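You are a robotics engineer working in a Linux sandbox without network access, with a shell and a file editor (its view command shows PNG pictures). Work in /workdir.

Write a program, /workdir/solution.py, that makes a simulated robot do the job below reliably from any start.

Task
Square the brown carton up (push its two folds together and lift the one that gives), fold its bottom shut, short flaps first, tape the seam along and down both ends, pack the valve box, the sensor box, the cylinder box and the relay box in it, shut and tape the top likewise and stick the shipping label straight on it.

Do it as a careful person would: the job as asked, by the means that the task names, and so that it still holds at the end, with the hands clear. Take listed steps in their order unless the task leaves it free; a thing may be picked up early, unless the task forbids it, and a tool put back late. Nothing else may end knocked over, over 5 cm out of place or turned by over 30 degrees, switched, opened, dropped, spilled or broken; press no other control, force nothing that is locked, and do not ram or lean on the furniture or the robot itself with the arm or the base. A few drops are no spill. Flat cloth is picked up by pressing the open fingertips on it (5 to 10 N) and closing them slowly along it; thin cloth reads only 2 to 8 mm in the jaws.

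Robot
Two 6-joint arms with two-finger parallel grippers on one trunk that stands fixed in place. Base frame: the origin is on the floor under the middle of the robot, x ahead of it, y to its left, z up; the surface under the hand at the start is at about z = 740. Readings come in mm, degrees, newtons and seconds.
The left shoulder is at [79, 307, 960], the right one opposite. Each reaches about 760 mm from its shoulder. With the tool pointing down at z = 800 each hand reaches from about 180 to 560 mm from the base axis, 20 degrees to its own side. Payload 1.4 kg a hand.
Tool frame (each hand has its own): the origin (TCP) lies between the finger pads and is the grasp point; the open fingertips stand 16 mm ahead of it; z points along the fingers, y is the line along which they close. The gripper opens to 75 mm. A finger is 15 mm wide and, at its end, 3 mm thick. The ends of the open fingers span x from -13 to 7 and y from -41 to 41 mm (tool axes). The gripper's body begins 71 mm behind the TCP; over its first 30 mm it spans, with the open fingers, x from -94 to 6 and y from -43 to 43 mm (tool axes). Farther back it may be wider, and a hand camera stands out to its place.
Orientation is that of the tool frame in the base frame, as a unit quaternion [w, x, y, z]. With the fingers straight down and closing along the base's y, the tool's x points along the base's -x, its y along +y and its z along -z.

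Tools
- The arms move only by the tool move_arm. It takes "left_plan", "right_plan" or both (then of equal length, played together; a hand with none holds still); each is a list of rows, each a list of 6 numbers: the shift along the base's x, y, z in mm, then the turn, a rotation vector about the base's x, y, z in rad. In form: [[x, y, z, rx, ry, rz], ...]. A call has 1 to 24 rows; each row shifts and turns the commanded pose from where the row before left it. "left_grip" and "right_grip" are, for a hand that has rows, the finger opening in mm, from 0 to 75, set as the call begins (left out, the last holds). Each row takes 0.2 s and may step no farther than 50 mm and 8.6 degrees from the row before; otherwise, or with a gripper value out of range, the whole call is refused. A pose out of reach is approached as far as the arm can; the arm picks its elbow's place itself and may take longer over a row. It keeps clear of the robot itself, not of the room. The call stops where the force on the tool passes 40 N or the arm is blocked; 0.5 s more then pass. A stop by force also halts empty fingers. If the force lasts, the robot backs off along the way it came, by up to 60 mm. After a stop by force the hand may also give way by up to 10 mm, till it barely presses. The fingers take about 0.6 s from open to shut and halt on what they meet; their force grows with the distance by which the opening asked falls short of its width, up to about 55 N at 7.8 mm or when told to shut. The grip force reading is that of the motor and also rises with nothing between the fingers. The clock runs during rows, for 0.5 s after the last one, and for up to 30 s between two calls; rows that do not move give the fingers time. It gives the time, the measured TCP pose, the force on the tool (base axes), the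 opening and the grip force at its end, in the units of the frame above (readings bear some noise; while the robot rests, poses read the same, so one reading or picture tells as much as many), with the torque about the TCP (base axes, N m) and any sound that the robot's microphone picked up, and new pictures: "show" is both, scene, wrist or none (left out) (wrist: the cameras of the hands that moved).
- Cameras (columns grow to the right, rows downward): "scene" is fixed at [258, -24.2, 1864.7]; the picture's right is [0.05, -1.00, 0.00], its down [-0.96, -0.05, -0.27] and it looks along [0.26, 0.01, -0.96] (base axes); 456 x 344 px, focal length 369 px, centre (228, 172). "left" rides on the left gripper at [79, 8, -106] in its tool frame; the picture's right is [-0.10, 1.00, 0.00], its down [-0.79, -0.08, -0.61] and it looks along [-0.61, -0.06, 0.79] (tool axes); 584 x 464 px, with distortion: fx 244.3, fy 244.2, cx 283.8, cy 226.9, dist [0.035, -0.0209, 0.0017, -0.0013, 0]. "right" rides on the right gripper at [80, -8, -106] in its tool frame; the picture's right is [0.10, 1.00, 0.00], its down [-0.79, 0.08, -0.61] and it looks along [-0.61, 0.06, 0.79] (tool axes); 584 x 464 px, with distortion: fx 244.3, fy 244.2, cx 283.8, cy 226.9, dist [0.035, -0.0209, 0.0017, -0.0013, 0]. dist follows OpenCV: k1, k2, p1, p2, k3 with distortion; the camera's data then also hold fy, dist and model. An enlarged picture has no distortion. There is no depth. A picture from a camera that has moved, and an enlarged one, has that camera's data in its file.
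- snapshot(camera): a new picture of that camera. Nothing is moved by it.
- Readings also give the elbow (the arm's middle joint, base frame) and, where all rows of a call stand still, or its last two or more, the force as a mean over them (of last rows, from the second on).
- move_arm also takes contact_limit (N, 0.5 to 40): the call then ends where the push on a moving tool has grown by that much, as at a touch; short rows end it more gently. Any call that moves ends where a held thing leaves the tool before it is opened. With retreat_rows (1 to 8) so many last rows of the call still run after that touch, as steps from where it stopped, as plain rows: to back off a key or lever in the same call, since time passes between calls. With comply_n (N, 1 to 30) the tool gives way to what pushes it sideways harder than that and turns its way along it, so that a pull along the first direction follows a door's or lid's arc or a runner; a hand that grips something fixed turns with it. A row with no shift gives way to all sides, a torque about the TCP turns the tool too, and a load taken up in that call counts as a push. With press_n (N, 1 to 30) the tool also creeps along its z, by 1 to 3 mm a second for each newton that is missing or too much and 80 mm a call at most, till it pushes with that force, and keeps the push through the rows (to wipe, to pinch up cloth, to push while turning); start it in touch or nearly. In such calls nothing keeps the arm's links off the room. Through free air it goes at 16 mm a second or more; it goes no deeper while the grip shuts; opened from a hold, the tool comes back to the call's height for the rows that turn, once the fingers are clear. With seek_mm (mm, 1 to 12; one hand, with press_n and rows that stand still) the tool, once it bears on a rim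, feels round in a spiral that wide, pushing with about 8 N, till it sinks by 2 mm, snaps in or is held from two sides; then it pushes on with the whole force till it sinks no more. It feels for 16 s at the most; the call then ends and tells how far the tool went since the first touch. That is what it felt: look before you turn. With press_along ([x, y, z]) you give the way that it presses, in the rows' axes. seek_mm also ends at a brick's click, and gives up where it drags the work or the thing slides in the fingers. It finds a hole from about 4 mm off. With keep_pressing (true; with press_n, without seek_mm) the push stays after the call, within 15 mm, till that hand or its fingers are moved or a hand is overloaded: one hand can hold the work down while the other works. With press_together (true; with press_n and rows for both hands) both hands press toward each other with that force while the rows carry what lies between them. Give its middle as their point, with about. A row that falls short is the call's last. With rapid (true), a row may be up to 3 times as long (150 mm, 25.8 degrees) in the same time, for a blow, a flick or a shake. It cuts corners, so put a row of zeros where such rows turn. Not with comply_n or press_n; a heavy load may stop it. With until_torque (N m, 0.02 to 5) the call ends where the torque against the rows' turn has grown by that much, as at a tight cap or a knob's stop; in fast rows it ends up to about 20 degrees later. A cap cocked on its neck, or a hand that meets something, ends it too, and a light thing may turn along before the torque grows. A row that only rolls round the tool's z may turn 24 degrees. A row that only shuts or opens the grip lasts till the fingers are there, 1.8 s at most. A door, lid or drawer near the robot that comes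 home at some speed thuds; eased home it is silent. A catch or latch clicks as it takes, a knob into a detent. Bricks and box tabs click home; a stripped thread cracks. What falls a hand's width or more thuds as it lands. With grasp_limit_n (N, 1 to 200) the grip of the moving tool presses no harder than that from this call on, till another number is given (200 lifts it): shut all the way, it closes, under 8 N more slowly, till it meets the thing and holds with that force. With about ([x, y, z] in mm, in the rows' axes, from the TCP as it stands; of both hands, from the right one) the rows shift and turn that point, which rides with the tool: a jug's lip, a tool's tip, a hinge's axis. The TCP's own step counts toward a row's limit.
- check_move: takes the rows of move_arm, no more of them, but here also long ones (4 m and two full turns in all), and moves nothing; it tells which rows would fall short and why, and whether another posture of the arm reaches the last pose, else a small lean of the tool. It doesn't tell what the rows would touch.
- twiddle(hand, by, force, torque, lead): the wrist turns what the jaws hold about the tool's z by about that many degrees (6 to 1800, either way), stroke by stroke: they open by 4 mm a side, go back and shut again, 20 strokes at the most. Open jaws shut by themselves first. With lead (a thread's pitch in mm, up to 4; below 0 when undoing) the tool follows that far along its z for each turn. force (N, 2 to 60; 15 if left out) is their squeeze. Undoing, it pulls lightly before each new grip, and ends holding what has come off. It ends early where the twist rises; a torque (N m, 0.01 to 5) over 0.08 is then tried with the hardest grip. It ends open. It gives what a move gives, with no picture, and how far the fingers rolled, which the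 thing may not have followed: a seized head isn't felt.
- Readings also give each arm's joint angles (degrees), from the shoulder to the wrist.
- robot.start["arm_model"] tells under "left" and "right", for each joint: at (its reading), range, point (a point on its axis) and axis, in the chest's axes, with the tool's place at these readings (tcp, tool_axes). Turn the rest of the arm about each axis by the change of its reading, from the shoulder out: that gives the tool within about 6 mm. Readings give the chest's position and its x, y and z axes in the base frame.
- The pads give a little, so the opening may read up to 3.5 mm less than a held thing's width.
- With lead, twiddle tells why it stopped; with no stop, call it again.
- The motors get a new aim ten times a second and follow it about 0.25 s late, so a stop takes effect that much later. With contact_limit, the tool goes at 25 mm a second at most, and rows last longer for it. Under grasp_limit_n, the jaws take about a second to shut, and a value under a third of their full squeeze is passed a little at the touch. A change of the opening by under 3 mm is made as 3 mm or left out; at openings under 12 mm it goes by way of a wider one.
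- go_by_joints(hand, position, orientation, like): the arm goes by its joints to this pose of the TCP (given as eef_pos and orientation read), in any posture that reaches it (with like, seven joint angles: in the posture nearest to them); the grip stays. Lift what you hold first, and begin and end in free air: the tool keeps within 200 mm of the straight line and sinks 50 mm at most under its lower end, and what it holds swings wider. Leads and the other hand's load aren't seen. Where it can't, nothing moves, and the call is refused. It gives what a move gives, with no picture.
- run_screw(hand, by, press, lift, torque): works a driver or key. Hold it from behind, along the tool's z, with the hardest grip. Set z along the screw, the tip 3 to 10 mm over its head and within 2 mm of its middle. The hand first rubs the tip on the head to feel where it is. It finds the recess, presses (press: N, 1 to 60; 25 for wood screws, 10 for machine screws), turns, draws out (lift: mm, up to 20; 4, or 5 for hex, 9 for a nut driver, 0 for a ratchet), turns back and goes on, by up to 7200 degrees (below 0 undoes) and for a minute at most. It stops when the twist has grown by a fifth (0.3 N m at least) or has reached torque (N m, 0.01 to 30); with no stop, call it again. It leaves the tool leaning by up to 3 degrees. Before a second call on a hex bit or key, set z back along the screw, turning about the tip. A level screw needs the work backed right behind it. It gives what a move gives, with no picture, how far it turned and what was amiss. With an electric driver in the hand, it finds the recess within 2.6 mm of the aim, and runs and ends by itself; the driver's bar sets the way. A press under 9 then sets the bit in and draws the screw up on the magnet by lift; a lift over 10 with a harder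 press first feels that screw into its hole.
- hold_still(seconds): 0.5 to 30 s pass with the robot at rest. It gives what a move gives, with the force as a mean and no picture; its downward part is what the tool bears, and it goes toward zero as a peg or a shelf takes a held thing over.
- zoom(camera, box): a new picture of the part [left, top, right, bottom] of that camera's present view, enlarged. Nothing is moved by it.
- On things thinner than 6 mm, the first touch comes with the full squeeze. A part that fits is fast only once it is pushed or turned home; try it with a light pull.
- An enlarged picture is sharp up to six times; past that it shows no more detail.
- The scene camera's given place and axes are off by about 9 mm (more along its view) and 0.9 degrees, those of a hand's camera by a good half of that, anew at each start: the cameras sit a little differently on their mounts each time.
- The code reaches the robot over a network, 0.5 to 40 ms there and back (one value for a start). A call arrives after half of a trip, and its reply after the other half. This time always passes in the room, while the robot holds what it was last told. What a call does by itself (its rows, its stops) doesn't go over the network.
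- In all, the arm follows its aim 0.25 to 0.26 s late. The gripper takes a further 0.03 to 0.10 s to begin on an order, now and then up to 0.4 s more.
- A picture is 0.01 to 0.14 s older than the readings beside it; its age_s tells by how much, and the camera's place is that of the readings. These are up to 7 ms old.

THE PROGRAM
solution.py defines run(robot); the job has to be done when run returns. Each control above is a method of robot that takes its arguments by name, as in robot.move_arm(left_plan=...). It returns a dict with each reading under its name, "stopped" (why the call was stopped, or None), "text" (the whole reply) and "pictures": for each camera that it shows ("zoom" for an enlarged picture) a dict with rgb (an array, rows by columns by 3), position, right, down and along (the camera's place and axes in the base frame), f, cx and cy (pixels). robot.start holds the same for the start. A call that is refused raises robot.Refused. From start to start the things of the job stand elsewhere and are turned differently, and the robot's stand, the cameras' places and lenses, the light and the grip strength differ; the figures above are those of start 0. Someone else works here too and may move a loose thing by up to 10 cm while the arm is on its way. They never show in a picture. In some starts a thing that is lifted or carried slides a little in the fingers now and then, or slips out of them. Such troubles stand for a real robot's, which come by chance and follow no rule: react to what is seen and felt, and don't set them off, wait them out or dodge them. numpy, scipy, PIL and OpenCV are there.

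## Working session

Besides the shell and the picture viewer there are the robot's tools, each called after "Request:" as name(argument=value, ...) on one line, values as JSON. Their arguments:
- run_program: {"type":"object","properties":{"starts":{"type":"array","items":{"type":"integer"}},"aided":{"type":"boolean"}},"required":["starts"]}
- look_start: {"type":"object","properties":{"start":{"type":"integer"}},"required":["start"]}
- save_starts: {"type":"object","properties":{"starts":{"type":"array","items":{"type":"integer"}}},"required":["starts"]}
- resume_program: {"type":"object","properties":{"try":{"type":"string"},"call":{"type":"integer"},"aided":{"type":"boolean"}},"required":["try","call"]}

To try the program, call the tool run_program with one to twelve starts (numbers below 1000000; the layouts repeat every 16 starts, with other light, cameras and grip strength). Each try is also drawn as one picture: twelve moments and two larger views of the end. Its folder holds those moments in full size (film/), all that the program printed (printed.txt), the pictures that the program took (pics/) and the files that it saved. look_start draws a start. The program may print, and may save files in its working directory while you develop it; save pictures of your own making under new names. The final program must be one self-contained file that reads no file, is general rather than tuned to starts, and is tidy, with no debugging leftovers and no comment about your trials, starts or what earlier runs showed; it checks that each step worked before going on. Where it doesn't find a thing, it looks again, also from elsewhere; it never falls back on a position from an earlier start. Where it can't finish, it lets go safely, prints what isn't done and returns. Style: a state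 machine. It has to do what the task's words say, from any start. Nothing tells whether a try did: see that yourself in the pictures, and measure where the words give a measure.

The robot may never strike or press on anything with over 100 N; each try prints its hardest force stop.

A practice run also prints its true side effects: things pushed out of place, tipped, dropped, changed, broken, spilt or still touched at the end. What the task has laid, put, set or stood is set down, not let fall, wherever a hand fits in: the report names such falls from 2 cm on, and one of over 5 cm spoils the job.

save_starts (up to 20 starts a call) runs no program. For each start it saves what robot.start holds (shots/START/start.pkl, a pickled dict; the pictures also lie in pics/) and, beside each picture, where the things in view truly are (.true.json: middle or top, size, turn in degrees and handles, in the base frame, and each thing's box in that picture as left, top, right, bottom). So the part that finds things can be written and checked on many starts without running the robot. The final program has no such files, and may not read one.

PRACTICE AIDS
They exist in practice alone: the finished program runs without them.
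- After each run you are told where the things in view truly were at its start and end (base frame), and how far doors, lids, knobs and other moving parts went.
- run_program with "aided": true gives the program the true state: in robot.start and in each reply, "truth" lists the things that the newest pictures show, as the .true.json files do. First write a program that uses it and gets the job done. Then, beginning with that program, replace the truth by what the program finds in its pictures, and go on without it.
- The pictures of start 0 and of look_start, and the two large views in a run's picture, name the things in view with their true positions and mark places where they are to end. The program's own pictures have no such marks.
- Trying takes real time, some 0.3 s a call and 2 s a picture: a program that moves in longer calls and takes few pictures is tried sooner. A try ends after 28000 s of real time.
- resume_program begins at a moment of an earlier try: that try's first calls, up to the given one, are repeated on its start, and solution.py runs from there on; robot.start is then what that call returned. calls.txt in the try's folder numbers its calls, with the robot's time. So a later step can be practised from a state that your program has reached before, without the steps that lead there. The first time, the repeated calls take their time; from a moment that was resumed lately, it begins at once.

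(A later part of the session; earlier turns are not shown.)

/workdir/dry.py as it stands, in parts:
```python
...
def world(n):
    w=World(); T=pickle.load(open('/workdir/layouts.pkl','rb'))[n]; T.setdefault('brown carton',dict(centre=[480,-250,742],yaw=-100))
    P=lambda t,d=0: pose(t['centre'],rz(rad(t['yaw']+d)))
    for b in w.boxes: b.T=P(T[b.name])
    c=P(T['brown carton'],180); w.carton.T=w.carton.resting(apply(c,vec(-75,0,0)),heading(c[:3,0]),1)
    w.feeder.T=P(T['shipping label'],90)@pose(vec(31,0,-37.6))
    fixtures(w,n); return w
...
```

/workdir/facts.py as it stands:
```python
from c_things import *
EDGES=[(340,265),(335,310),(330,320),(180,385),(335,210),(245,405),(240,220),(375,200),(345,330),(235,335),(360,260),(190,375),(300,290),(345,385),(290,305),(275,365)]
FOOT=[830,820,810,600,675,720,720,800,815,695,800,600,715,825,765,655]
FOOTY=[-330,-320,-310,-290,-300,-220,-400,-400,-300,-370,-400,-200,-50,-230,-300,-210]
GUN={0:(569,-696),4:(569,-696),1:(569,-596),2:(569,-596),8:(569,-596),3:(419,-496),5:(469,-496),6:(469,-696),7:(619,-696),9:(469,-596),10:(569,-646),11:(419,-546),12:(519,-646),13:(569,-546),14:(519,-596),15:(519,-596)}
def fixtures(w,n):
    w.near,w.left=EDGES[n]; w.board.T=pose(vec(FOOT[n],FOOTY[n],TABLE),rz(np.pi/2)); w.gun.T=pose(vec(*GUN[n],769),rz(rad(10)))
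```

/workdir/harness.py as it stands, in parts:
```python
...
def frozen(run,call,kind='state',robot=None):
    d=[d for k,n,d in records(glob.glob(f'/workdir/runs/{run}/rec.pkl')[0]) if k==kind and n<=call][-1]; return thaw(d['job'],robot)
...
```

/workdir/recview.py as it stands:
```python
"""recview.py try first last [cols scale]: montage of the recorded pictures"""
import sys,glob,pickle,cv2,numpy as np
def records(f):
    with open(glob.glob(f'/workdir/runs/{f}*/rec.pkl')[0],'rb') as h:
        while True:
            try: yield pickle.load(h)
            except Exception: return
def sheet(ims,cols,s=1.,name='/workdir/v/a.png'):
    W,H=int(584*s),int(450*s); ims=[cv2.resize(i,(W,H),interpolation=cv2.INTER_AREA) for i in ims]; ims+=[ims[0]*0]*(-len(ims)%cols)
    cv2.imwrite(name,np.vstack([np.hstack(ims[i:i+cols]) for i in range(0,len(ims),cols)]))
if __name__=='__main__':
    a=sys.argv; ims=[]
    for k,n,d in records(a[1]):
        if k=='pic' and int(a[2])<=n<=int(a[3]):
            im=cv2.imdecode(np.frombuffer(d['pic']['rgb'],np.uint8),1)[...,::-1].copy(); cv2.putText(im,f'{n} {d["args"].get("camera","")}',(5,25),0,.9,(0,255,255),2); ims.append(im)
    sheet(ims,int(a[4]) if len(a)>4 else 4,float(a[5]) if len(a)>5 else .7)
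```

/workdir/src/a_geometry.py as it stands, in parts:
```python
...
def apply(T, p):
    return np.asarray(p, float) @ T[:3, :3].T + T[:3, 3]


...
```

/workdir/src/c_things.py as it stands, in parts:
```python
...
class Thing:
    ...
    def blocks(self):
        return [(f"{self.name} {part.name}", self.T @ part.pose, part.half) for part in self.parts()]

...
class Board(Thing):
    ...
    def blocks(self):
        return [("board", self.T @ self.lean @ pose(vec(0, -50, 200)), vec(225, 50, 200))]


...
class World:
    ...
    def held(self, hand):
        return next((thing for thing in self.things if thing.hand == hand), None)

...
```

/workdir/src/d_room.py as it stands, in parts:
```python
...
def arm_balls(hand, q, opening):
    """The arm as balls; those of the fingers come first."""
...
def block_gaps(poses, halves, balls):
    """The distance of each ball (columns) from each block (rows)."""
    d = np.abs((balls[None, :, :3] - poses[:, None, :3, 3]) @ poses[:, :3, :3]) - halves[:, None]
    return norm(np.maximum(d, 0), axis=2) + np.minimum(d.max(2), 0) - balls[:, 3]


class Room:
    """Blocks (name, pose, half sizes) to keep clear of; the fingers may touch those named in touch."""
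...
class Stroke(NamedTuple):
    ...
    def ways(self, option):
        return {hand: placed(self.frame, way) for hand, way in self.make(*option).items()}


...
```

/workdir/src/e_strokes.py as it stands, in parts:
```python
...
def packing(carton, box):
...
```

View /workdir/v/a.png

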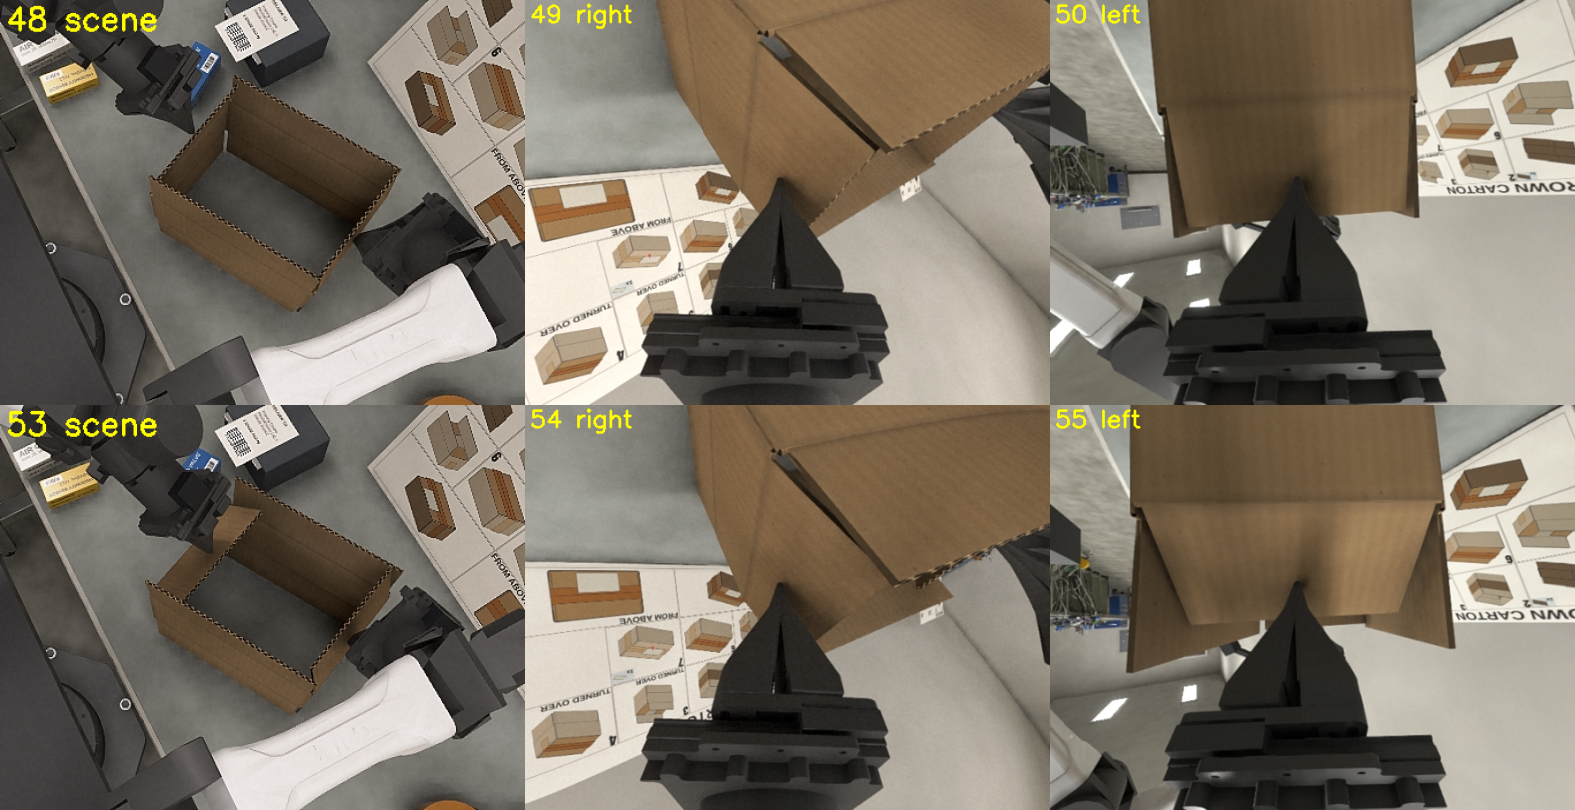

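```bash
cd /workdir && for s in 1 9 5; do ./lg 057_start$s | grep -B6 -A4 -m1 'stand t.*wall' | grep -o -e '| .*' | tr '\n' ' '; echo; done; ./lg 057_start5 150 | grep -v -e settle -e ' park ' | cut -c1-210; ./lg 057_start1 | grep -B7 -A12 'held thing' | cut -c1-200 | head -40
```

```text
| (459,-151,821) y93 roll90 sq97  | (454,-82,803) y91 roll90 sq130  | ? | (456,-140,818) y91 roll90 sq86  
| (441,-144,822) y96 roll91 sq98  | (447,-81,802) y92 roll90 sq131  | (449,-134,818) y92 roll90 sq88  | (448,-134,819) y92 roll90 sq88  
| (419,-124,822) y87 roll90 sq97  | (475,-107,800) y91 roll90 sq131  | (473,-160,818) y89 roll90 sq86  | (472,-158,819) y89 roll90 sq87  
 [151] set_down t260 L lag[-2 -1 -1] F[0 -1 -3] g45.0 
 [152] set_down t261 L lag[-1 -2 -4] F[0 -1 -6] g45.0 
 [153] let_go t262 L lag[-1 -1 -3] F[0 -1 -4] g64.8 
 [154] set_down t263 L lag[-3 0 -1] F[0 -1 -3] g64.8 
== [154] pack t263 wall372 pics52
 [156] approach t272 L lag[-3 -2 0] F[0 0 -1] g64.8 R lag[5 3 1] F[0 0 1] g74.7 
 [158] look r cpu0.3 valve box (372,21,758) y-150 err [2 -2.7 -0.2] [0 0 0.4] 46/46;
 [160] take t274 R lag[-4 -4 -2] F[0 0 -1] g74.7 
 [161] grip t276 R lag[-3 -3 2] F[0 0 0] g44.8 
 [162] take t278 R lag[-2 -2 2] F[0 0 0] g44.8 
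 [164] approach t284 R lag[2 1 0] F[0 0 0] g44.8 | (435,-170,792) y109 roll0 sq87 lb85 rb82 fb90 bb90
 [166] look r cpu0.3 carton (435,-173,792) y109 roll0 sq87 lb85 rb82 fb88 bb88 lt2 bt2 err [-0.2 -2.5 0.2] [-0.1 0 0] 191/192; valve box (435,-165,957) y109 err [1.9 -4 -3] [0 0 -0.3] 37/37;
 [168] pack t288 R lag[3 0 2] F[0 0 2] g44.8 | (435,-170,792) y109 roll0 sq87 lb90 rb92 fb90 bb90 lt2
 [169] pack t289 R lag[-2 0 -3] F[0 0 0] g44.8 | (435,-170,792) y109 roll0 sq87 lb90 rb92 fb90 bb90 lt2
 [170] !move_arm: the right forearm leant on something, up to 5 N
 [170] let_go t290 R lag[-2 0 -2] F[0 0 0] g55.7 | (435,-170,793) y109 roll0 sq87 lb90 rb90 fb90 bb90 lt2
 [171] !move_arm: the right forearm leant on something, up to 4 N
 [171] pack t293 R lag[0 0 0] F[0 0 1] g55.8 | (435,-170,792) y109 roll0 sq87 lb85 rb90 fb90 bb90
== [171] pack t293 wall411 pics56
 [172] approach t296 L lag[1 -2 0] F[0 0 -1] g64.8 R lag[4 0 1] F[1 0 2] g55.8 | (435,-170,792) y109 roll0 sq87 lb90 rb82 fb88 bb88 bt2
 [174] look l cpu0.3 cylinder box (302,258,756) y0 err [-0.9 -2 -0.2] [0 0 0.3] 66/66;
 [175] take t298 L lag[-1 0 0] F[0 0 0] g64.8 | (435,-170,792) y109 roll0 sq87 lb90 rb82 fb90 bb88 bt2
 [176] grip t300 L lag[0 -1 1] F[0 0 1] g33.8 
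 [177] take t302 L lag[-3 -1 -2] F[0 0 -2] g33.8 | (435,-170,792) y109 roll0 sq87 lb90 rb82 fb89 bb88 bt2
 [178] set_down t305 L lag[-3 -2 -3] F[0 -1 -4] g33.8 | (435,-170,792) y109 roll0 sq87 lb90 rb90 fb90 bb90
 [179] set_down t306 L lag[0 -3 -2] F[0 -1 -5] g33.8 
 [180] let_go t307 L lag[2 -4 2] F[0 -1 -2] g53.8 
 [181] set_down t308 L lag[-3 -2 0] F[0 -1 -4] g53.8 
== [181] pack t308 wall430 pics58
 [183] approach t315 L lag[-2 -2 2] F[0 -1 1] g53.8 R lag[1 -1 -3] F[0 0 -2] g65.8 
 [185] look r cpu0.3 cylinder box (341,27,756) y60 err [0.3 -3.5 -0.2] [-0.1 0 -0.1] 42/42;
 [187] take t318 R lag[1 0 1] F[0 0 1] g65.8 
 [188] grip t320 R lag[1 1 4] F[0 0 2] g33.8 
 [189] take t321 R lag[1 -2 3] F[0 0 0] g33.8 
 [191] approach t328 R lag[-1 -1 1] F[0 0 0] g33.8 | (435,-170,792) y109 roll0 sq87 lb82 rb81 fb90 bb90
 [193] look r cpu0.3 carton (435,-174,792) y109 roll0 sq87 lb82 rb81 fb89 bb87 bt2 err [0 -3.2 0.1] [-0.2 0.1 0.1] 183/184; cylinder box (432,-191,957) y-71 err [1.2 -2.1 -3.8] [0 0 0.2] 17/20;
 [194] pack t330 R lag[3 3 -1] F[0 1 -2] g33.8 | (435,-170,792) y109 roll0 sq87 lb90 rb90 fb90 bb90
 [195] pack t332 R lag[7 4 -6] F[1 1 -4] g33.8 
 [196] let_go t333 R lag[5 4 -6] F[0 1 -3] g44.5 
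 [197] pack t336 R lag[1 3 0] F[0 1 -1] g44.6 | (435,-170,792) y109 roll0 sq87 lb82 rb81 fb90 bb90
== [197] pack t336 wall464 pics62
 [198] approach t340 R lag[-1 3 -1] F[-1 -1 1] g67.7 | (435,-170,792) y109 roll0 sq87 lb90 rb81 fb90 bb90
 [200] look r cpu0.2 sensor box (295,195,754) y-5 err [-0.4 -1 -0.2] [0.1 0.1 0.9] 39/39;
 [202] take t343 R lag[2 -2 -1] F[1 1 -2] g67.5 
 [203] grip t345 R lag[1 -1 1] F[0 1 -1] g39.4 
 [204] take t346 R lag[-1 -3 -1] F[0 1 -2] g37.3 
 [207] approach t360 R lag[1 1 -1] F[0 0 -2] g37.1 | (435,-170,792) y109 roll0 sq87 lb90 rb90 fb90 bb90
 [209] look r cpu0.2 carton (435,-174,792) y110 roll0 sq88 lb82 rb81 fb89 bb87 err [0.1 -3.3 0.1] [-0.2 0 0.2] 185/187; sensor box (429,-176,956) y109 err [0.6 -5 -2.6] [0 0 0.2] 0/0;
 [210] pack t362 R lag[-2 0 -3] F[0 0 -1] g37.1 
 [211] pack t364 R lag[-5 -1 -22] F[-1 1 -8] g37.1 
!! pack: the sensor box does not go down
 [212] back_off t365 R lag[2 0 1] F[0 0 1] g37.1 | (435,-170,792) y109 roll0 sq87 lb82 rb90 fb89 bb90
 [213] set_down t366 L lag[-1 0 1] F[0 0 0] g53.8 
 [216] set_down t379 R lag[0 -4 -4] F[0 0 -1] g37.1 | (435,-170,792) y109 roll0 sq87 lb90 rb81 fb90 bb90
 [217] set_down t380 R lag[1 -1 -4] F[0 0 -3] g37.0 
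 [218] let_go t381 R lag[1 0 -3] F[0 0 -1] g57.0 
 [219] set_down t382 R lag[1 1 0] F[0 0 0] g57.0 
 search carton 0.74 (432,-178,792) y110 roll0 sq88 lb82 rb81 fb89 bb87
 [221] look cpu0.5 carton (435,-175,792) y109 roll0 sq88 lb82 rb80 fb89 bb86 err ? 282/282; tape gun (468,-503,769) y28 err [2 -4.6 0] [0 0 0.9] 144/144; sensor box (296,197,754) y-4 err [-0.7 -2.6 0] [0 0 0.3]
== [221] pack t388 wall538 pics67
== [221] end t388 wall538 pics67
 [3] look cpu0.3 tape gun (565,-603,769) y9 err ? 187/187;
== [3] make_room t2 wall9 pics2
 [4] approach t8 L lag[-2 2 -1] F[0 0 0] g68.0 
 [6] look l cpu0.3 sensor box (410,14,754) y94 err [1 -1 -0.1] [0 0 -1.3] 41/42;
 [7] settle t9 L lag[1 -1 -1] F[0 0 0] g68.0 
 [8] take t11 L lag[2 -1 1] F[0 0 0] g68.0 
 [9] grip t13 L lag[2 -3 4] F[0 0 2] g35.6 
 [10] !move_arm: stopped in row 3 (left hand): the held thing left the tool; the commanded pose is now the measured one
 [10] take t16 L lag[0 0 0] F[0 0 -1] g0.0 
!! make_room: the arm was stopped (stopped in row 3 (left hand): the held thing left the tool; the commanded pose is now the measured one)
 [11] let_go t17 L lag[1 -1 0] F[0 0 0] g30.0 
 [12] back_off t18 L lag[1 -3 5] F[0 0 2] g30.0 
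 [13] park t21 L lag[-1 1 -1] F[-1 1 -5] g30.0 R lag[0 0 2] F[0 0 0] g75.0 
 [14] look cpu0.1 carton (518,-285,746) y89 roll90 sq2 err [-2.1 -4.7 -0.2] [0.2 0 -0.6] 359/359; tape gun (564,-603,769) y9 err ? 187/187; valve box (458,202,758) y38 err [1.2 0.4 -0.1] [0.1 0.1 3] 5
== [14] make_room t21 wall27 pics5
 [15] approach t25 L lag[1 0 3] F[0 0 4] g30.0 R lag[-2 -2 -3] F[0 0 -1] g72.0 
 [17] look r cpu0.3 relay box (574,-52,757) y66 err [0 -4.6 -0.4] [-0.1 0 -0.3] 38/38;
 [18] settle t26 R lag[0 -1 -1] F[0 0 0] g72.0 
 [19] take t28 R lag[1 2 1] F[0 0 0] g72.0 
 [20] grip t30 R lag[4 3 6] F[0 0 1] g39.5 
 [21] take t31 R lag[0 1 2] F[0 0 1] g39.5 
 [22] set_down t34 R lag[0 -2 -5] F[0 0 0] g39.5 
```

```bash
cd /workdir && cat > t.py <<'EOF'
from harness import *
for call in (166,193,209):
    j=frozen('057_start5',call,'look'); box=j.world.held('right'); w=packing(j.carton,box).ways([0])['right']; room=Room(j.carton.blocks()); L=inv(j.carton.lid())
    print(box.name)
    for g in w[1:6]:
        q,m=ik('right',g.pose); b=arm_balls('right',q,box.width); G=block_gaps(room.poses,room.halves,b)
        print(deg(q).round(),[(n,room.names[G[:,n].argmin()][7:],round(G[:,n].min())) for n in range(len(b)) if G[:,n].min()<3],apply(L,b[31:33,:3]).round().tolist())
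EOF
python3 t.py; ls runs/057_start5/film
```

```text
valve box
[13. 34. 89. 57. 90. 83.] [] [[-58.0, -80.0, 176.0], [-50.0, -12.0, 250.0]]
[13. 39. 94. 47. 90. 83.] [] [[-58.0, -80.0, 122.0], [-50.0, -12.0, 196.0]]
[13. 41. 95. 44. 90. 83.] [(31, 'front flap 1', -5)] [[-58.0, -80.0, 107.0], [-50.0, -12.0, 181.0]]
[13. 43. 92. 45. 90. 84.] [(31, 'front flap 1', -5)] [[-58.0, -90.0, 105.0], [-50.0, -22.0, 179.0]]
[13. 43. 92. 45. 90. 84.] [(31, 'front flap 1', -9)] [[-58.0, -90.0, 100.0], [-50.0, -22.0, 174.0]]
cylinder box
[ 12.  26. 101.  53.  90.  82.] [] [[-59.0, -41.0, 176.0], [-50.0, 26.0, 250.0]]
[ 12.  32. 106.  41.  90.  82.] [] [[-59.0, -41.0, 118.0], [-50.0, 26.0, 192.0]]
[ 12.  34. 107.  38.  90.  82.] [] [[-59.0, -41.0, 103.0], [-50.0, 26.0, 177.0]]
[12. 40. 97. 42. 90. 83.] [(31, 'front flap 1', -11)] [[-58.0, -73.0, 101.0], [-50.0, -6.0, 175.0]]
[12. 41. 98. 41. 90. 83.] [(31, 'front flap 1', -16)] [[-58.0, -73.0, 96.0], [-50.0, -6.0, 170.0]]
sensor box
[12. 28. 98. 54. 90. 82.] [] [[-59.0, -50.0, 176.0], [-50.0, 17.0, 250.0]]
[12. 42. 91. 62. 92. 83.] [(31, 'front flap 1', -13)] [[-58.0, -69.0, 99.0], [-52.0, -23.0, 188.0]]
[12. 43. 92. 60. 92. 83.] [(31, 'front flap 1', -27)] [[-58.0, -69.0, 84.0], [-52.0, -23.0, 173.0]]
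[12. 44. 92. 59. 92. 83.] [(31, 'front flap 1', -29)] [[-58.0, -69.0, 82.0], [-52.0, -23.0, 171.0]]
[12. 44. 92. 58. 92. 83.] [(31, 'front flap 1', -32)] [[-58.0, -69.0, 77.0], [-52.0, -23.0, 166.0]]
00_0s.png
01_27s.png
02_48s.png
03_72s.png
04_94s.png
05_115s.png
06_137s.png
07_178s.png
08_221s.png
09_274s.png
10_340s.png
11_388s.png
```

View /workdir/runs/057_start5/film.png

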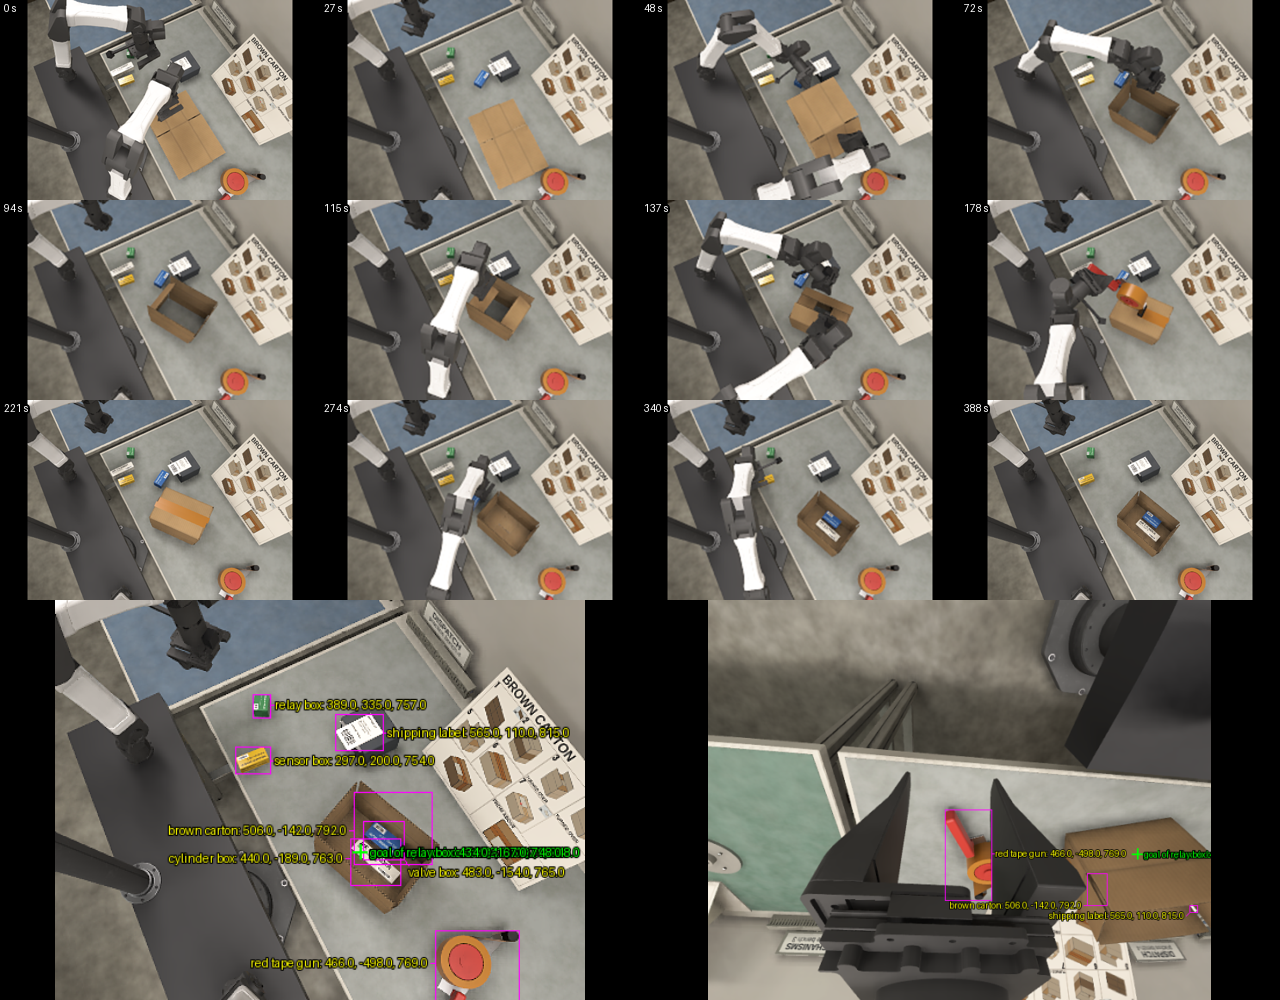

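```bash
cd /workdir && python3 recview.py 057_start5 121 142 4 0.75
```

```text
(no output)
```

View /workdir/v/a.png

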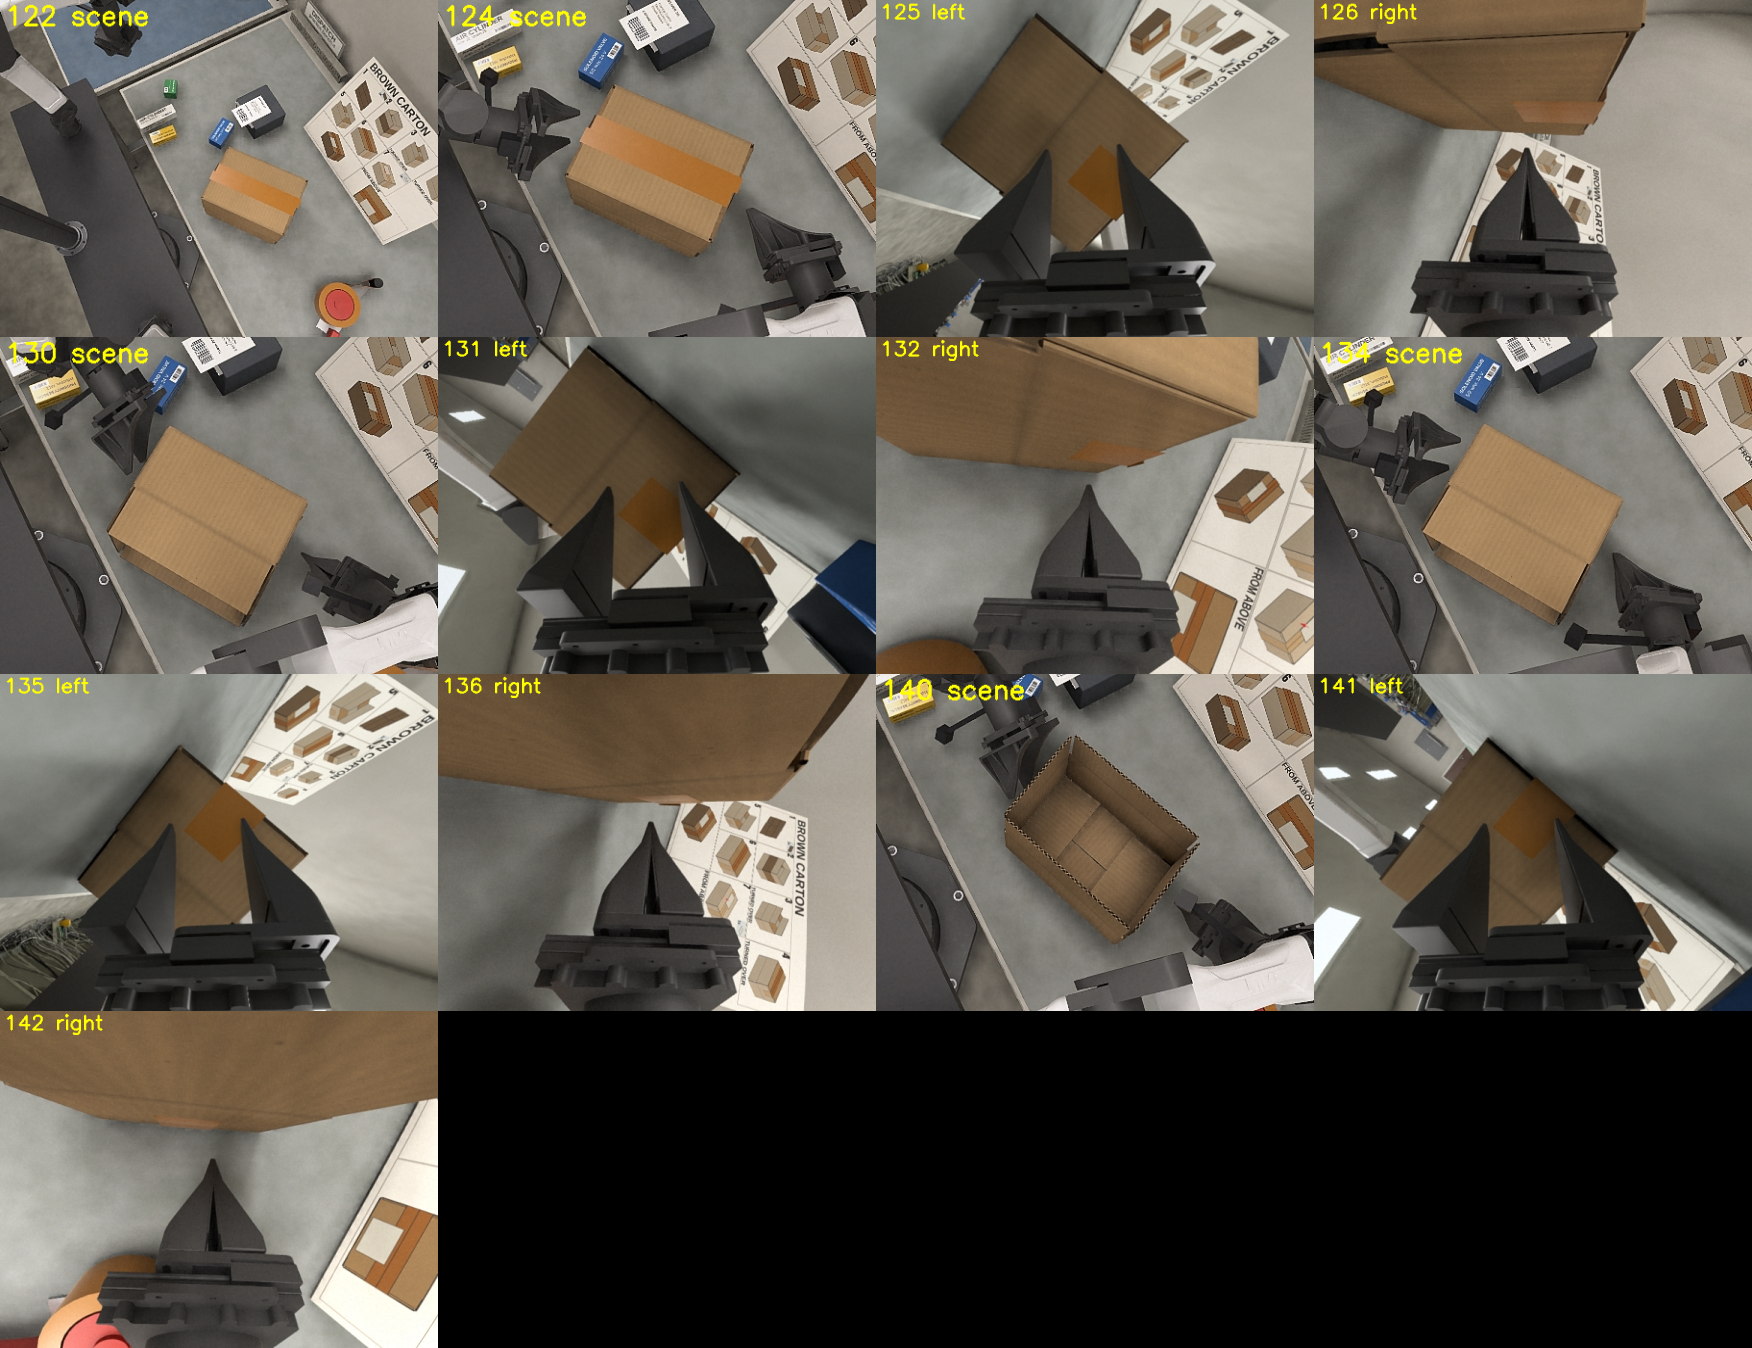

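```bash
cd /workdir && grep -l 'heard.*snap' runs/*/log.txt runs/*/printed.txt 2>/dev/null | while read f; do echo "## $f"; grep -B2 -A1 'heard.*snap' $f | sed 's/  */ /g' | cut -c1-170 | head -9; done | head -70
```

```text
## runs/042_start5/log.txt
[7] (-170, 0, 45) 55 (0, 0, 2) slack 82 carton [438. -85. 866.] yaw 126 cant -0 roll -180 shear 87 bb=90 fb=90 lb=99 rb=92
 roller [-173.3 -6.3 63.8] F [-1.5 -2.3 -1.6] th 53.4 gunerr [ 3. -5.6 3.5] Ltip [73. 0.7 -1. ] LF [ -4. -0.2 -19. ]
 [10] move_arm: heard: snap
[10] (-220, 0, 45) 55 (0, 0, 2) slack 79 carton [438. -85. 866.] yaw 126 cant -0 roll -180 shear 87 bb=90 fb=90 lb=99 rb=92
## runs/044_start5/log.txt
[19] to [128.7 0. -56. ] 55 [-1. 0. -2.] read [117.8 11.7 -68.1] F [-0.3 -0.6 -1.1] true [115.2 2.5 -68.3] carton [-16. 2. 0.] [90, 90]
[20] to [133.2 0. -56. ] 65 [-1. 0. -2.] read [124.9 9.7 -68.1] F [-0.2 -0.1 -1.6] true [118.7 1.8 -70.3] carton [-20. 2. 0.] [90, 90]
 [21] move_arm: heard: snap
[21] to [137.7 0. -56. ] 75 [-1. 0. -2.] read [126.6 10.4 -68.2] F [ 0. 0. -1.2] true [121.9 4.5 -74.2] carton [-37. 2. -0.] [90, 90]
## runs/046_start5/log.txt
[6] hold t=208.0 L tip[ 82. -55.4 9.5] e[2. 2.6 9.5] F[ 0.1 -0.1 -10.4] g0.0 R tip[252.4 0.1 141. ] e[ 2.8 1.6 -3.1] F[ 0.4 -3.9 -4.3] g21.8
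[7] goal [120. 0. 7.] read [117. 3.8 8.4] true [117.8 1.9 9.7] F [-1.3 -1.3 -1.8] carton [-0. 1. -0.]
 [8] move_arm: heard: snap, rip
[8] goal [126. 0. -12.] read [119. 2.3 3. ] true [122.4 1.2 4.7] F [-2.6 -0.8 -2.8] carton [-0. 1. -0.]
--
[12] 44 goal [126. -0. -65.] read [115.3 7.5 -62. ] true [116.5 8.7 -62. ] F [-4.7 -1.9 -2.2] carton [-8. -9. -0.]
[13] 50 goal [126.4 -0. -65. ] read [117.3 5.2 -61.7] true [117.3 7.6 -64.1] F [-4.9 -2.1 -2.9] carton [-8. -9. -0.]
 [14] move_arm: heard: snap
[14] 56 goal [129.1 -0. -65. ] read [117.9 4.3 -61.6] true [117.3 5.9 -65.6] F [-4.4 -2.1 -3. ] carton [-8. -9. -0.]
## runs/048_start5/log.txt
[26] goal [137.7 -0. -78. ] read [144.7 -17.3 -50.9] true [140.8 -10.1 -58.8] F [ -4.9 -9.5 -13.4] carton [ -9. -13. -0.]
[27] goal [175. -0. -60.] read [177.5 4.7 -62.5] true [166.9 11.9 -73.4] F [-0.6 -3.2 -4. ] carton [-21. -14. -0.]
 [29] move_arm: heard: snap
 red tape gun [452.0, -506.0, 769.0] 28.0 0 [740.0, 798.0]
## runs/057_start5/log.txt
== [113] put_gun_down t197 wall273 pics37
 [114] set_down t200 L lag[-1. -1. 1.] F[ 0. -0. 0.] g30.1 | (428,-128,866) y127 roll-180 sq87 lb92 rb95 fb90 bb90
 [115] !move_arm: heard: snap
 [117] set_down t214 R lag[4. 1. 1.] F[ 1. 0. -1.] g21.8 roller goal[-389. 54. -105.] true[-391. 61. -99.] | (428,-128,866) y127 roll180 sq87 lb88 rb95 fb90 bb87
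```

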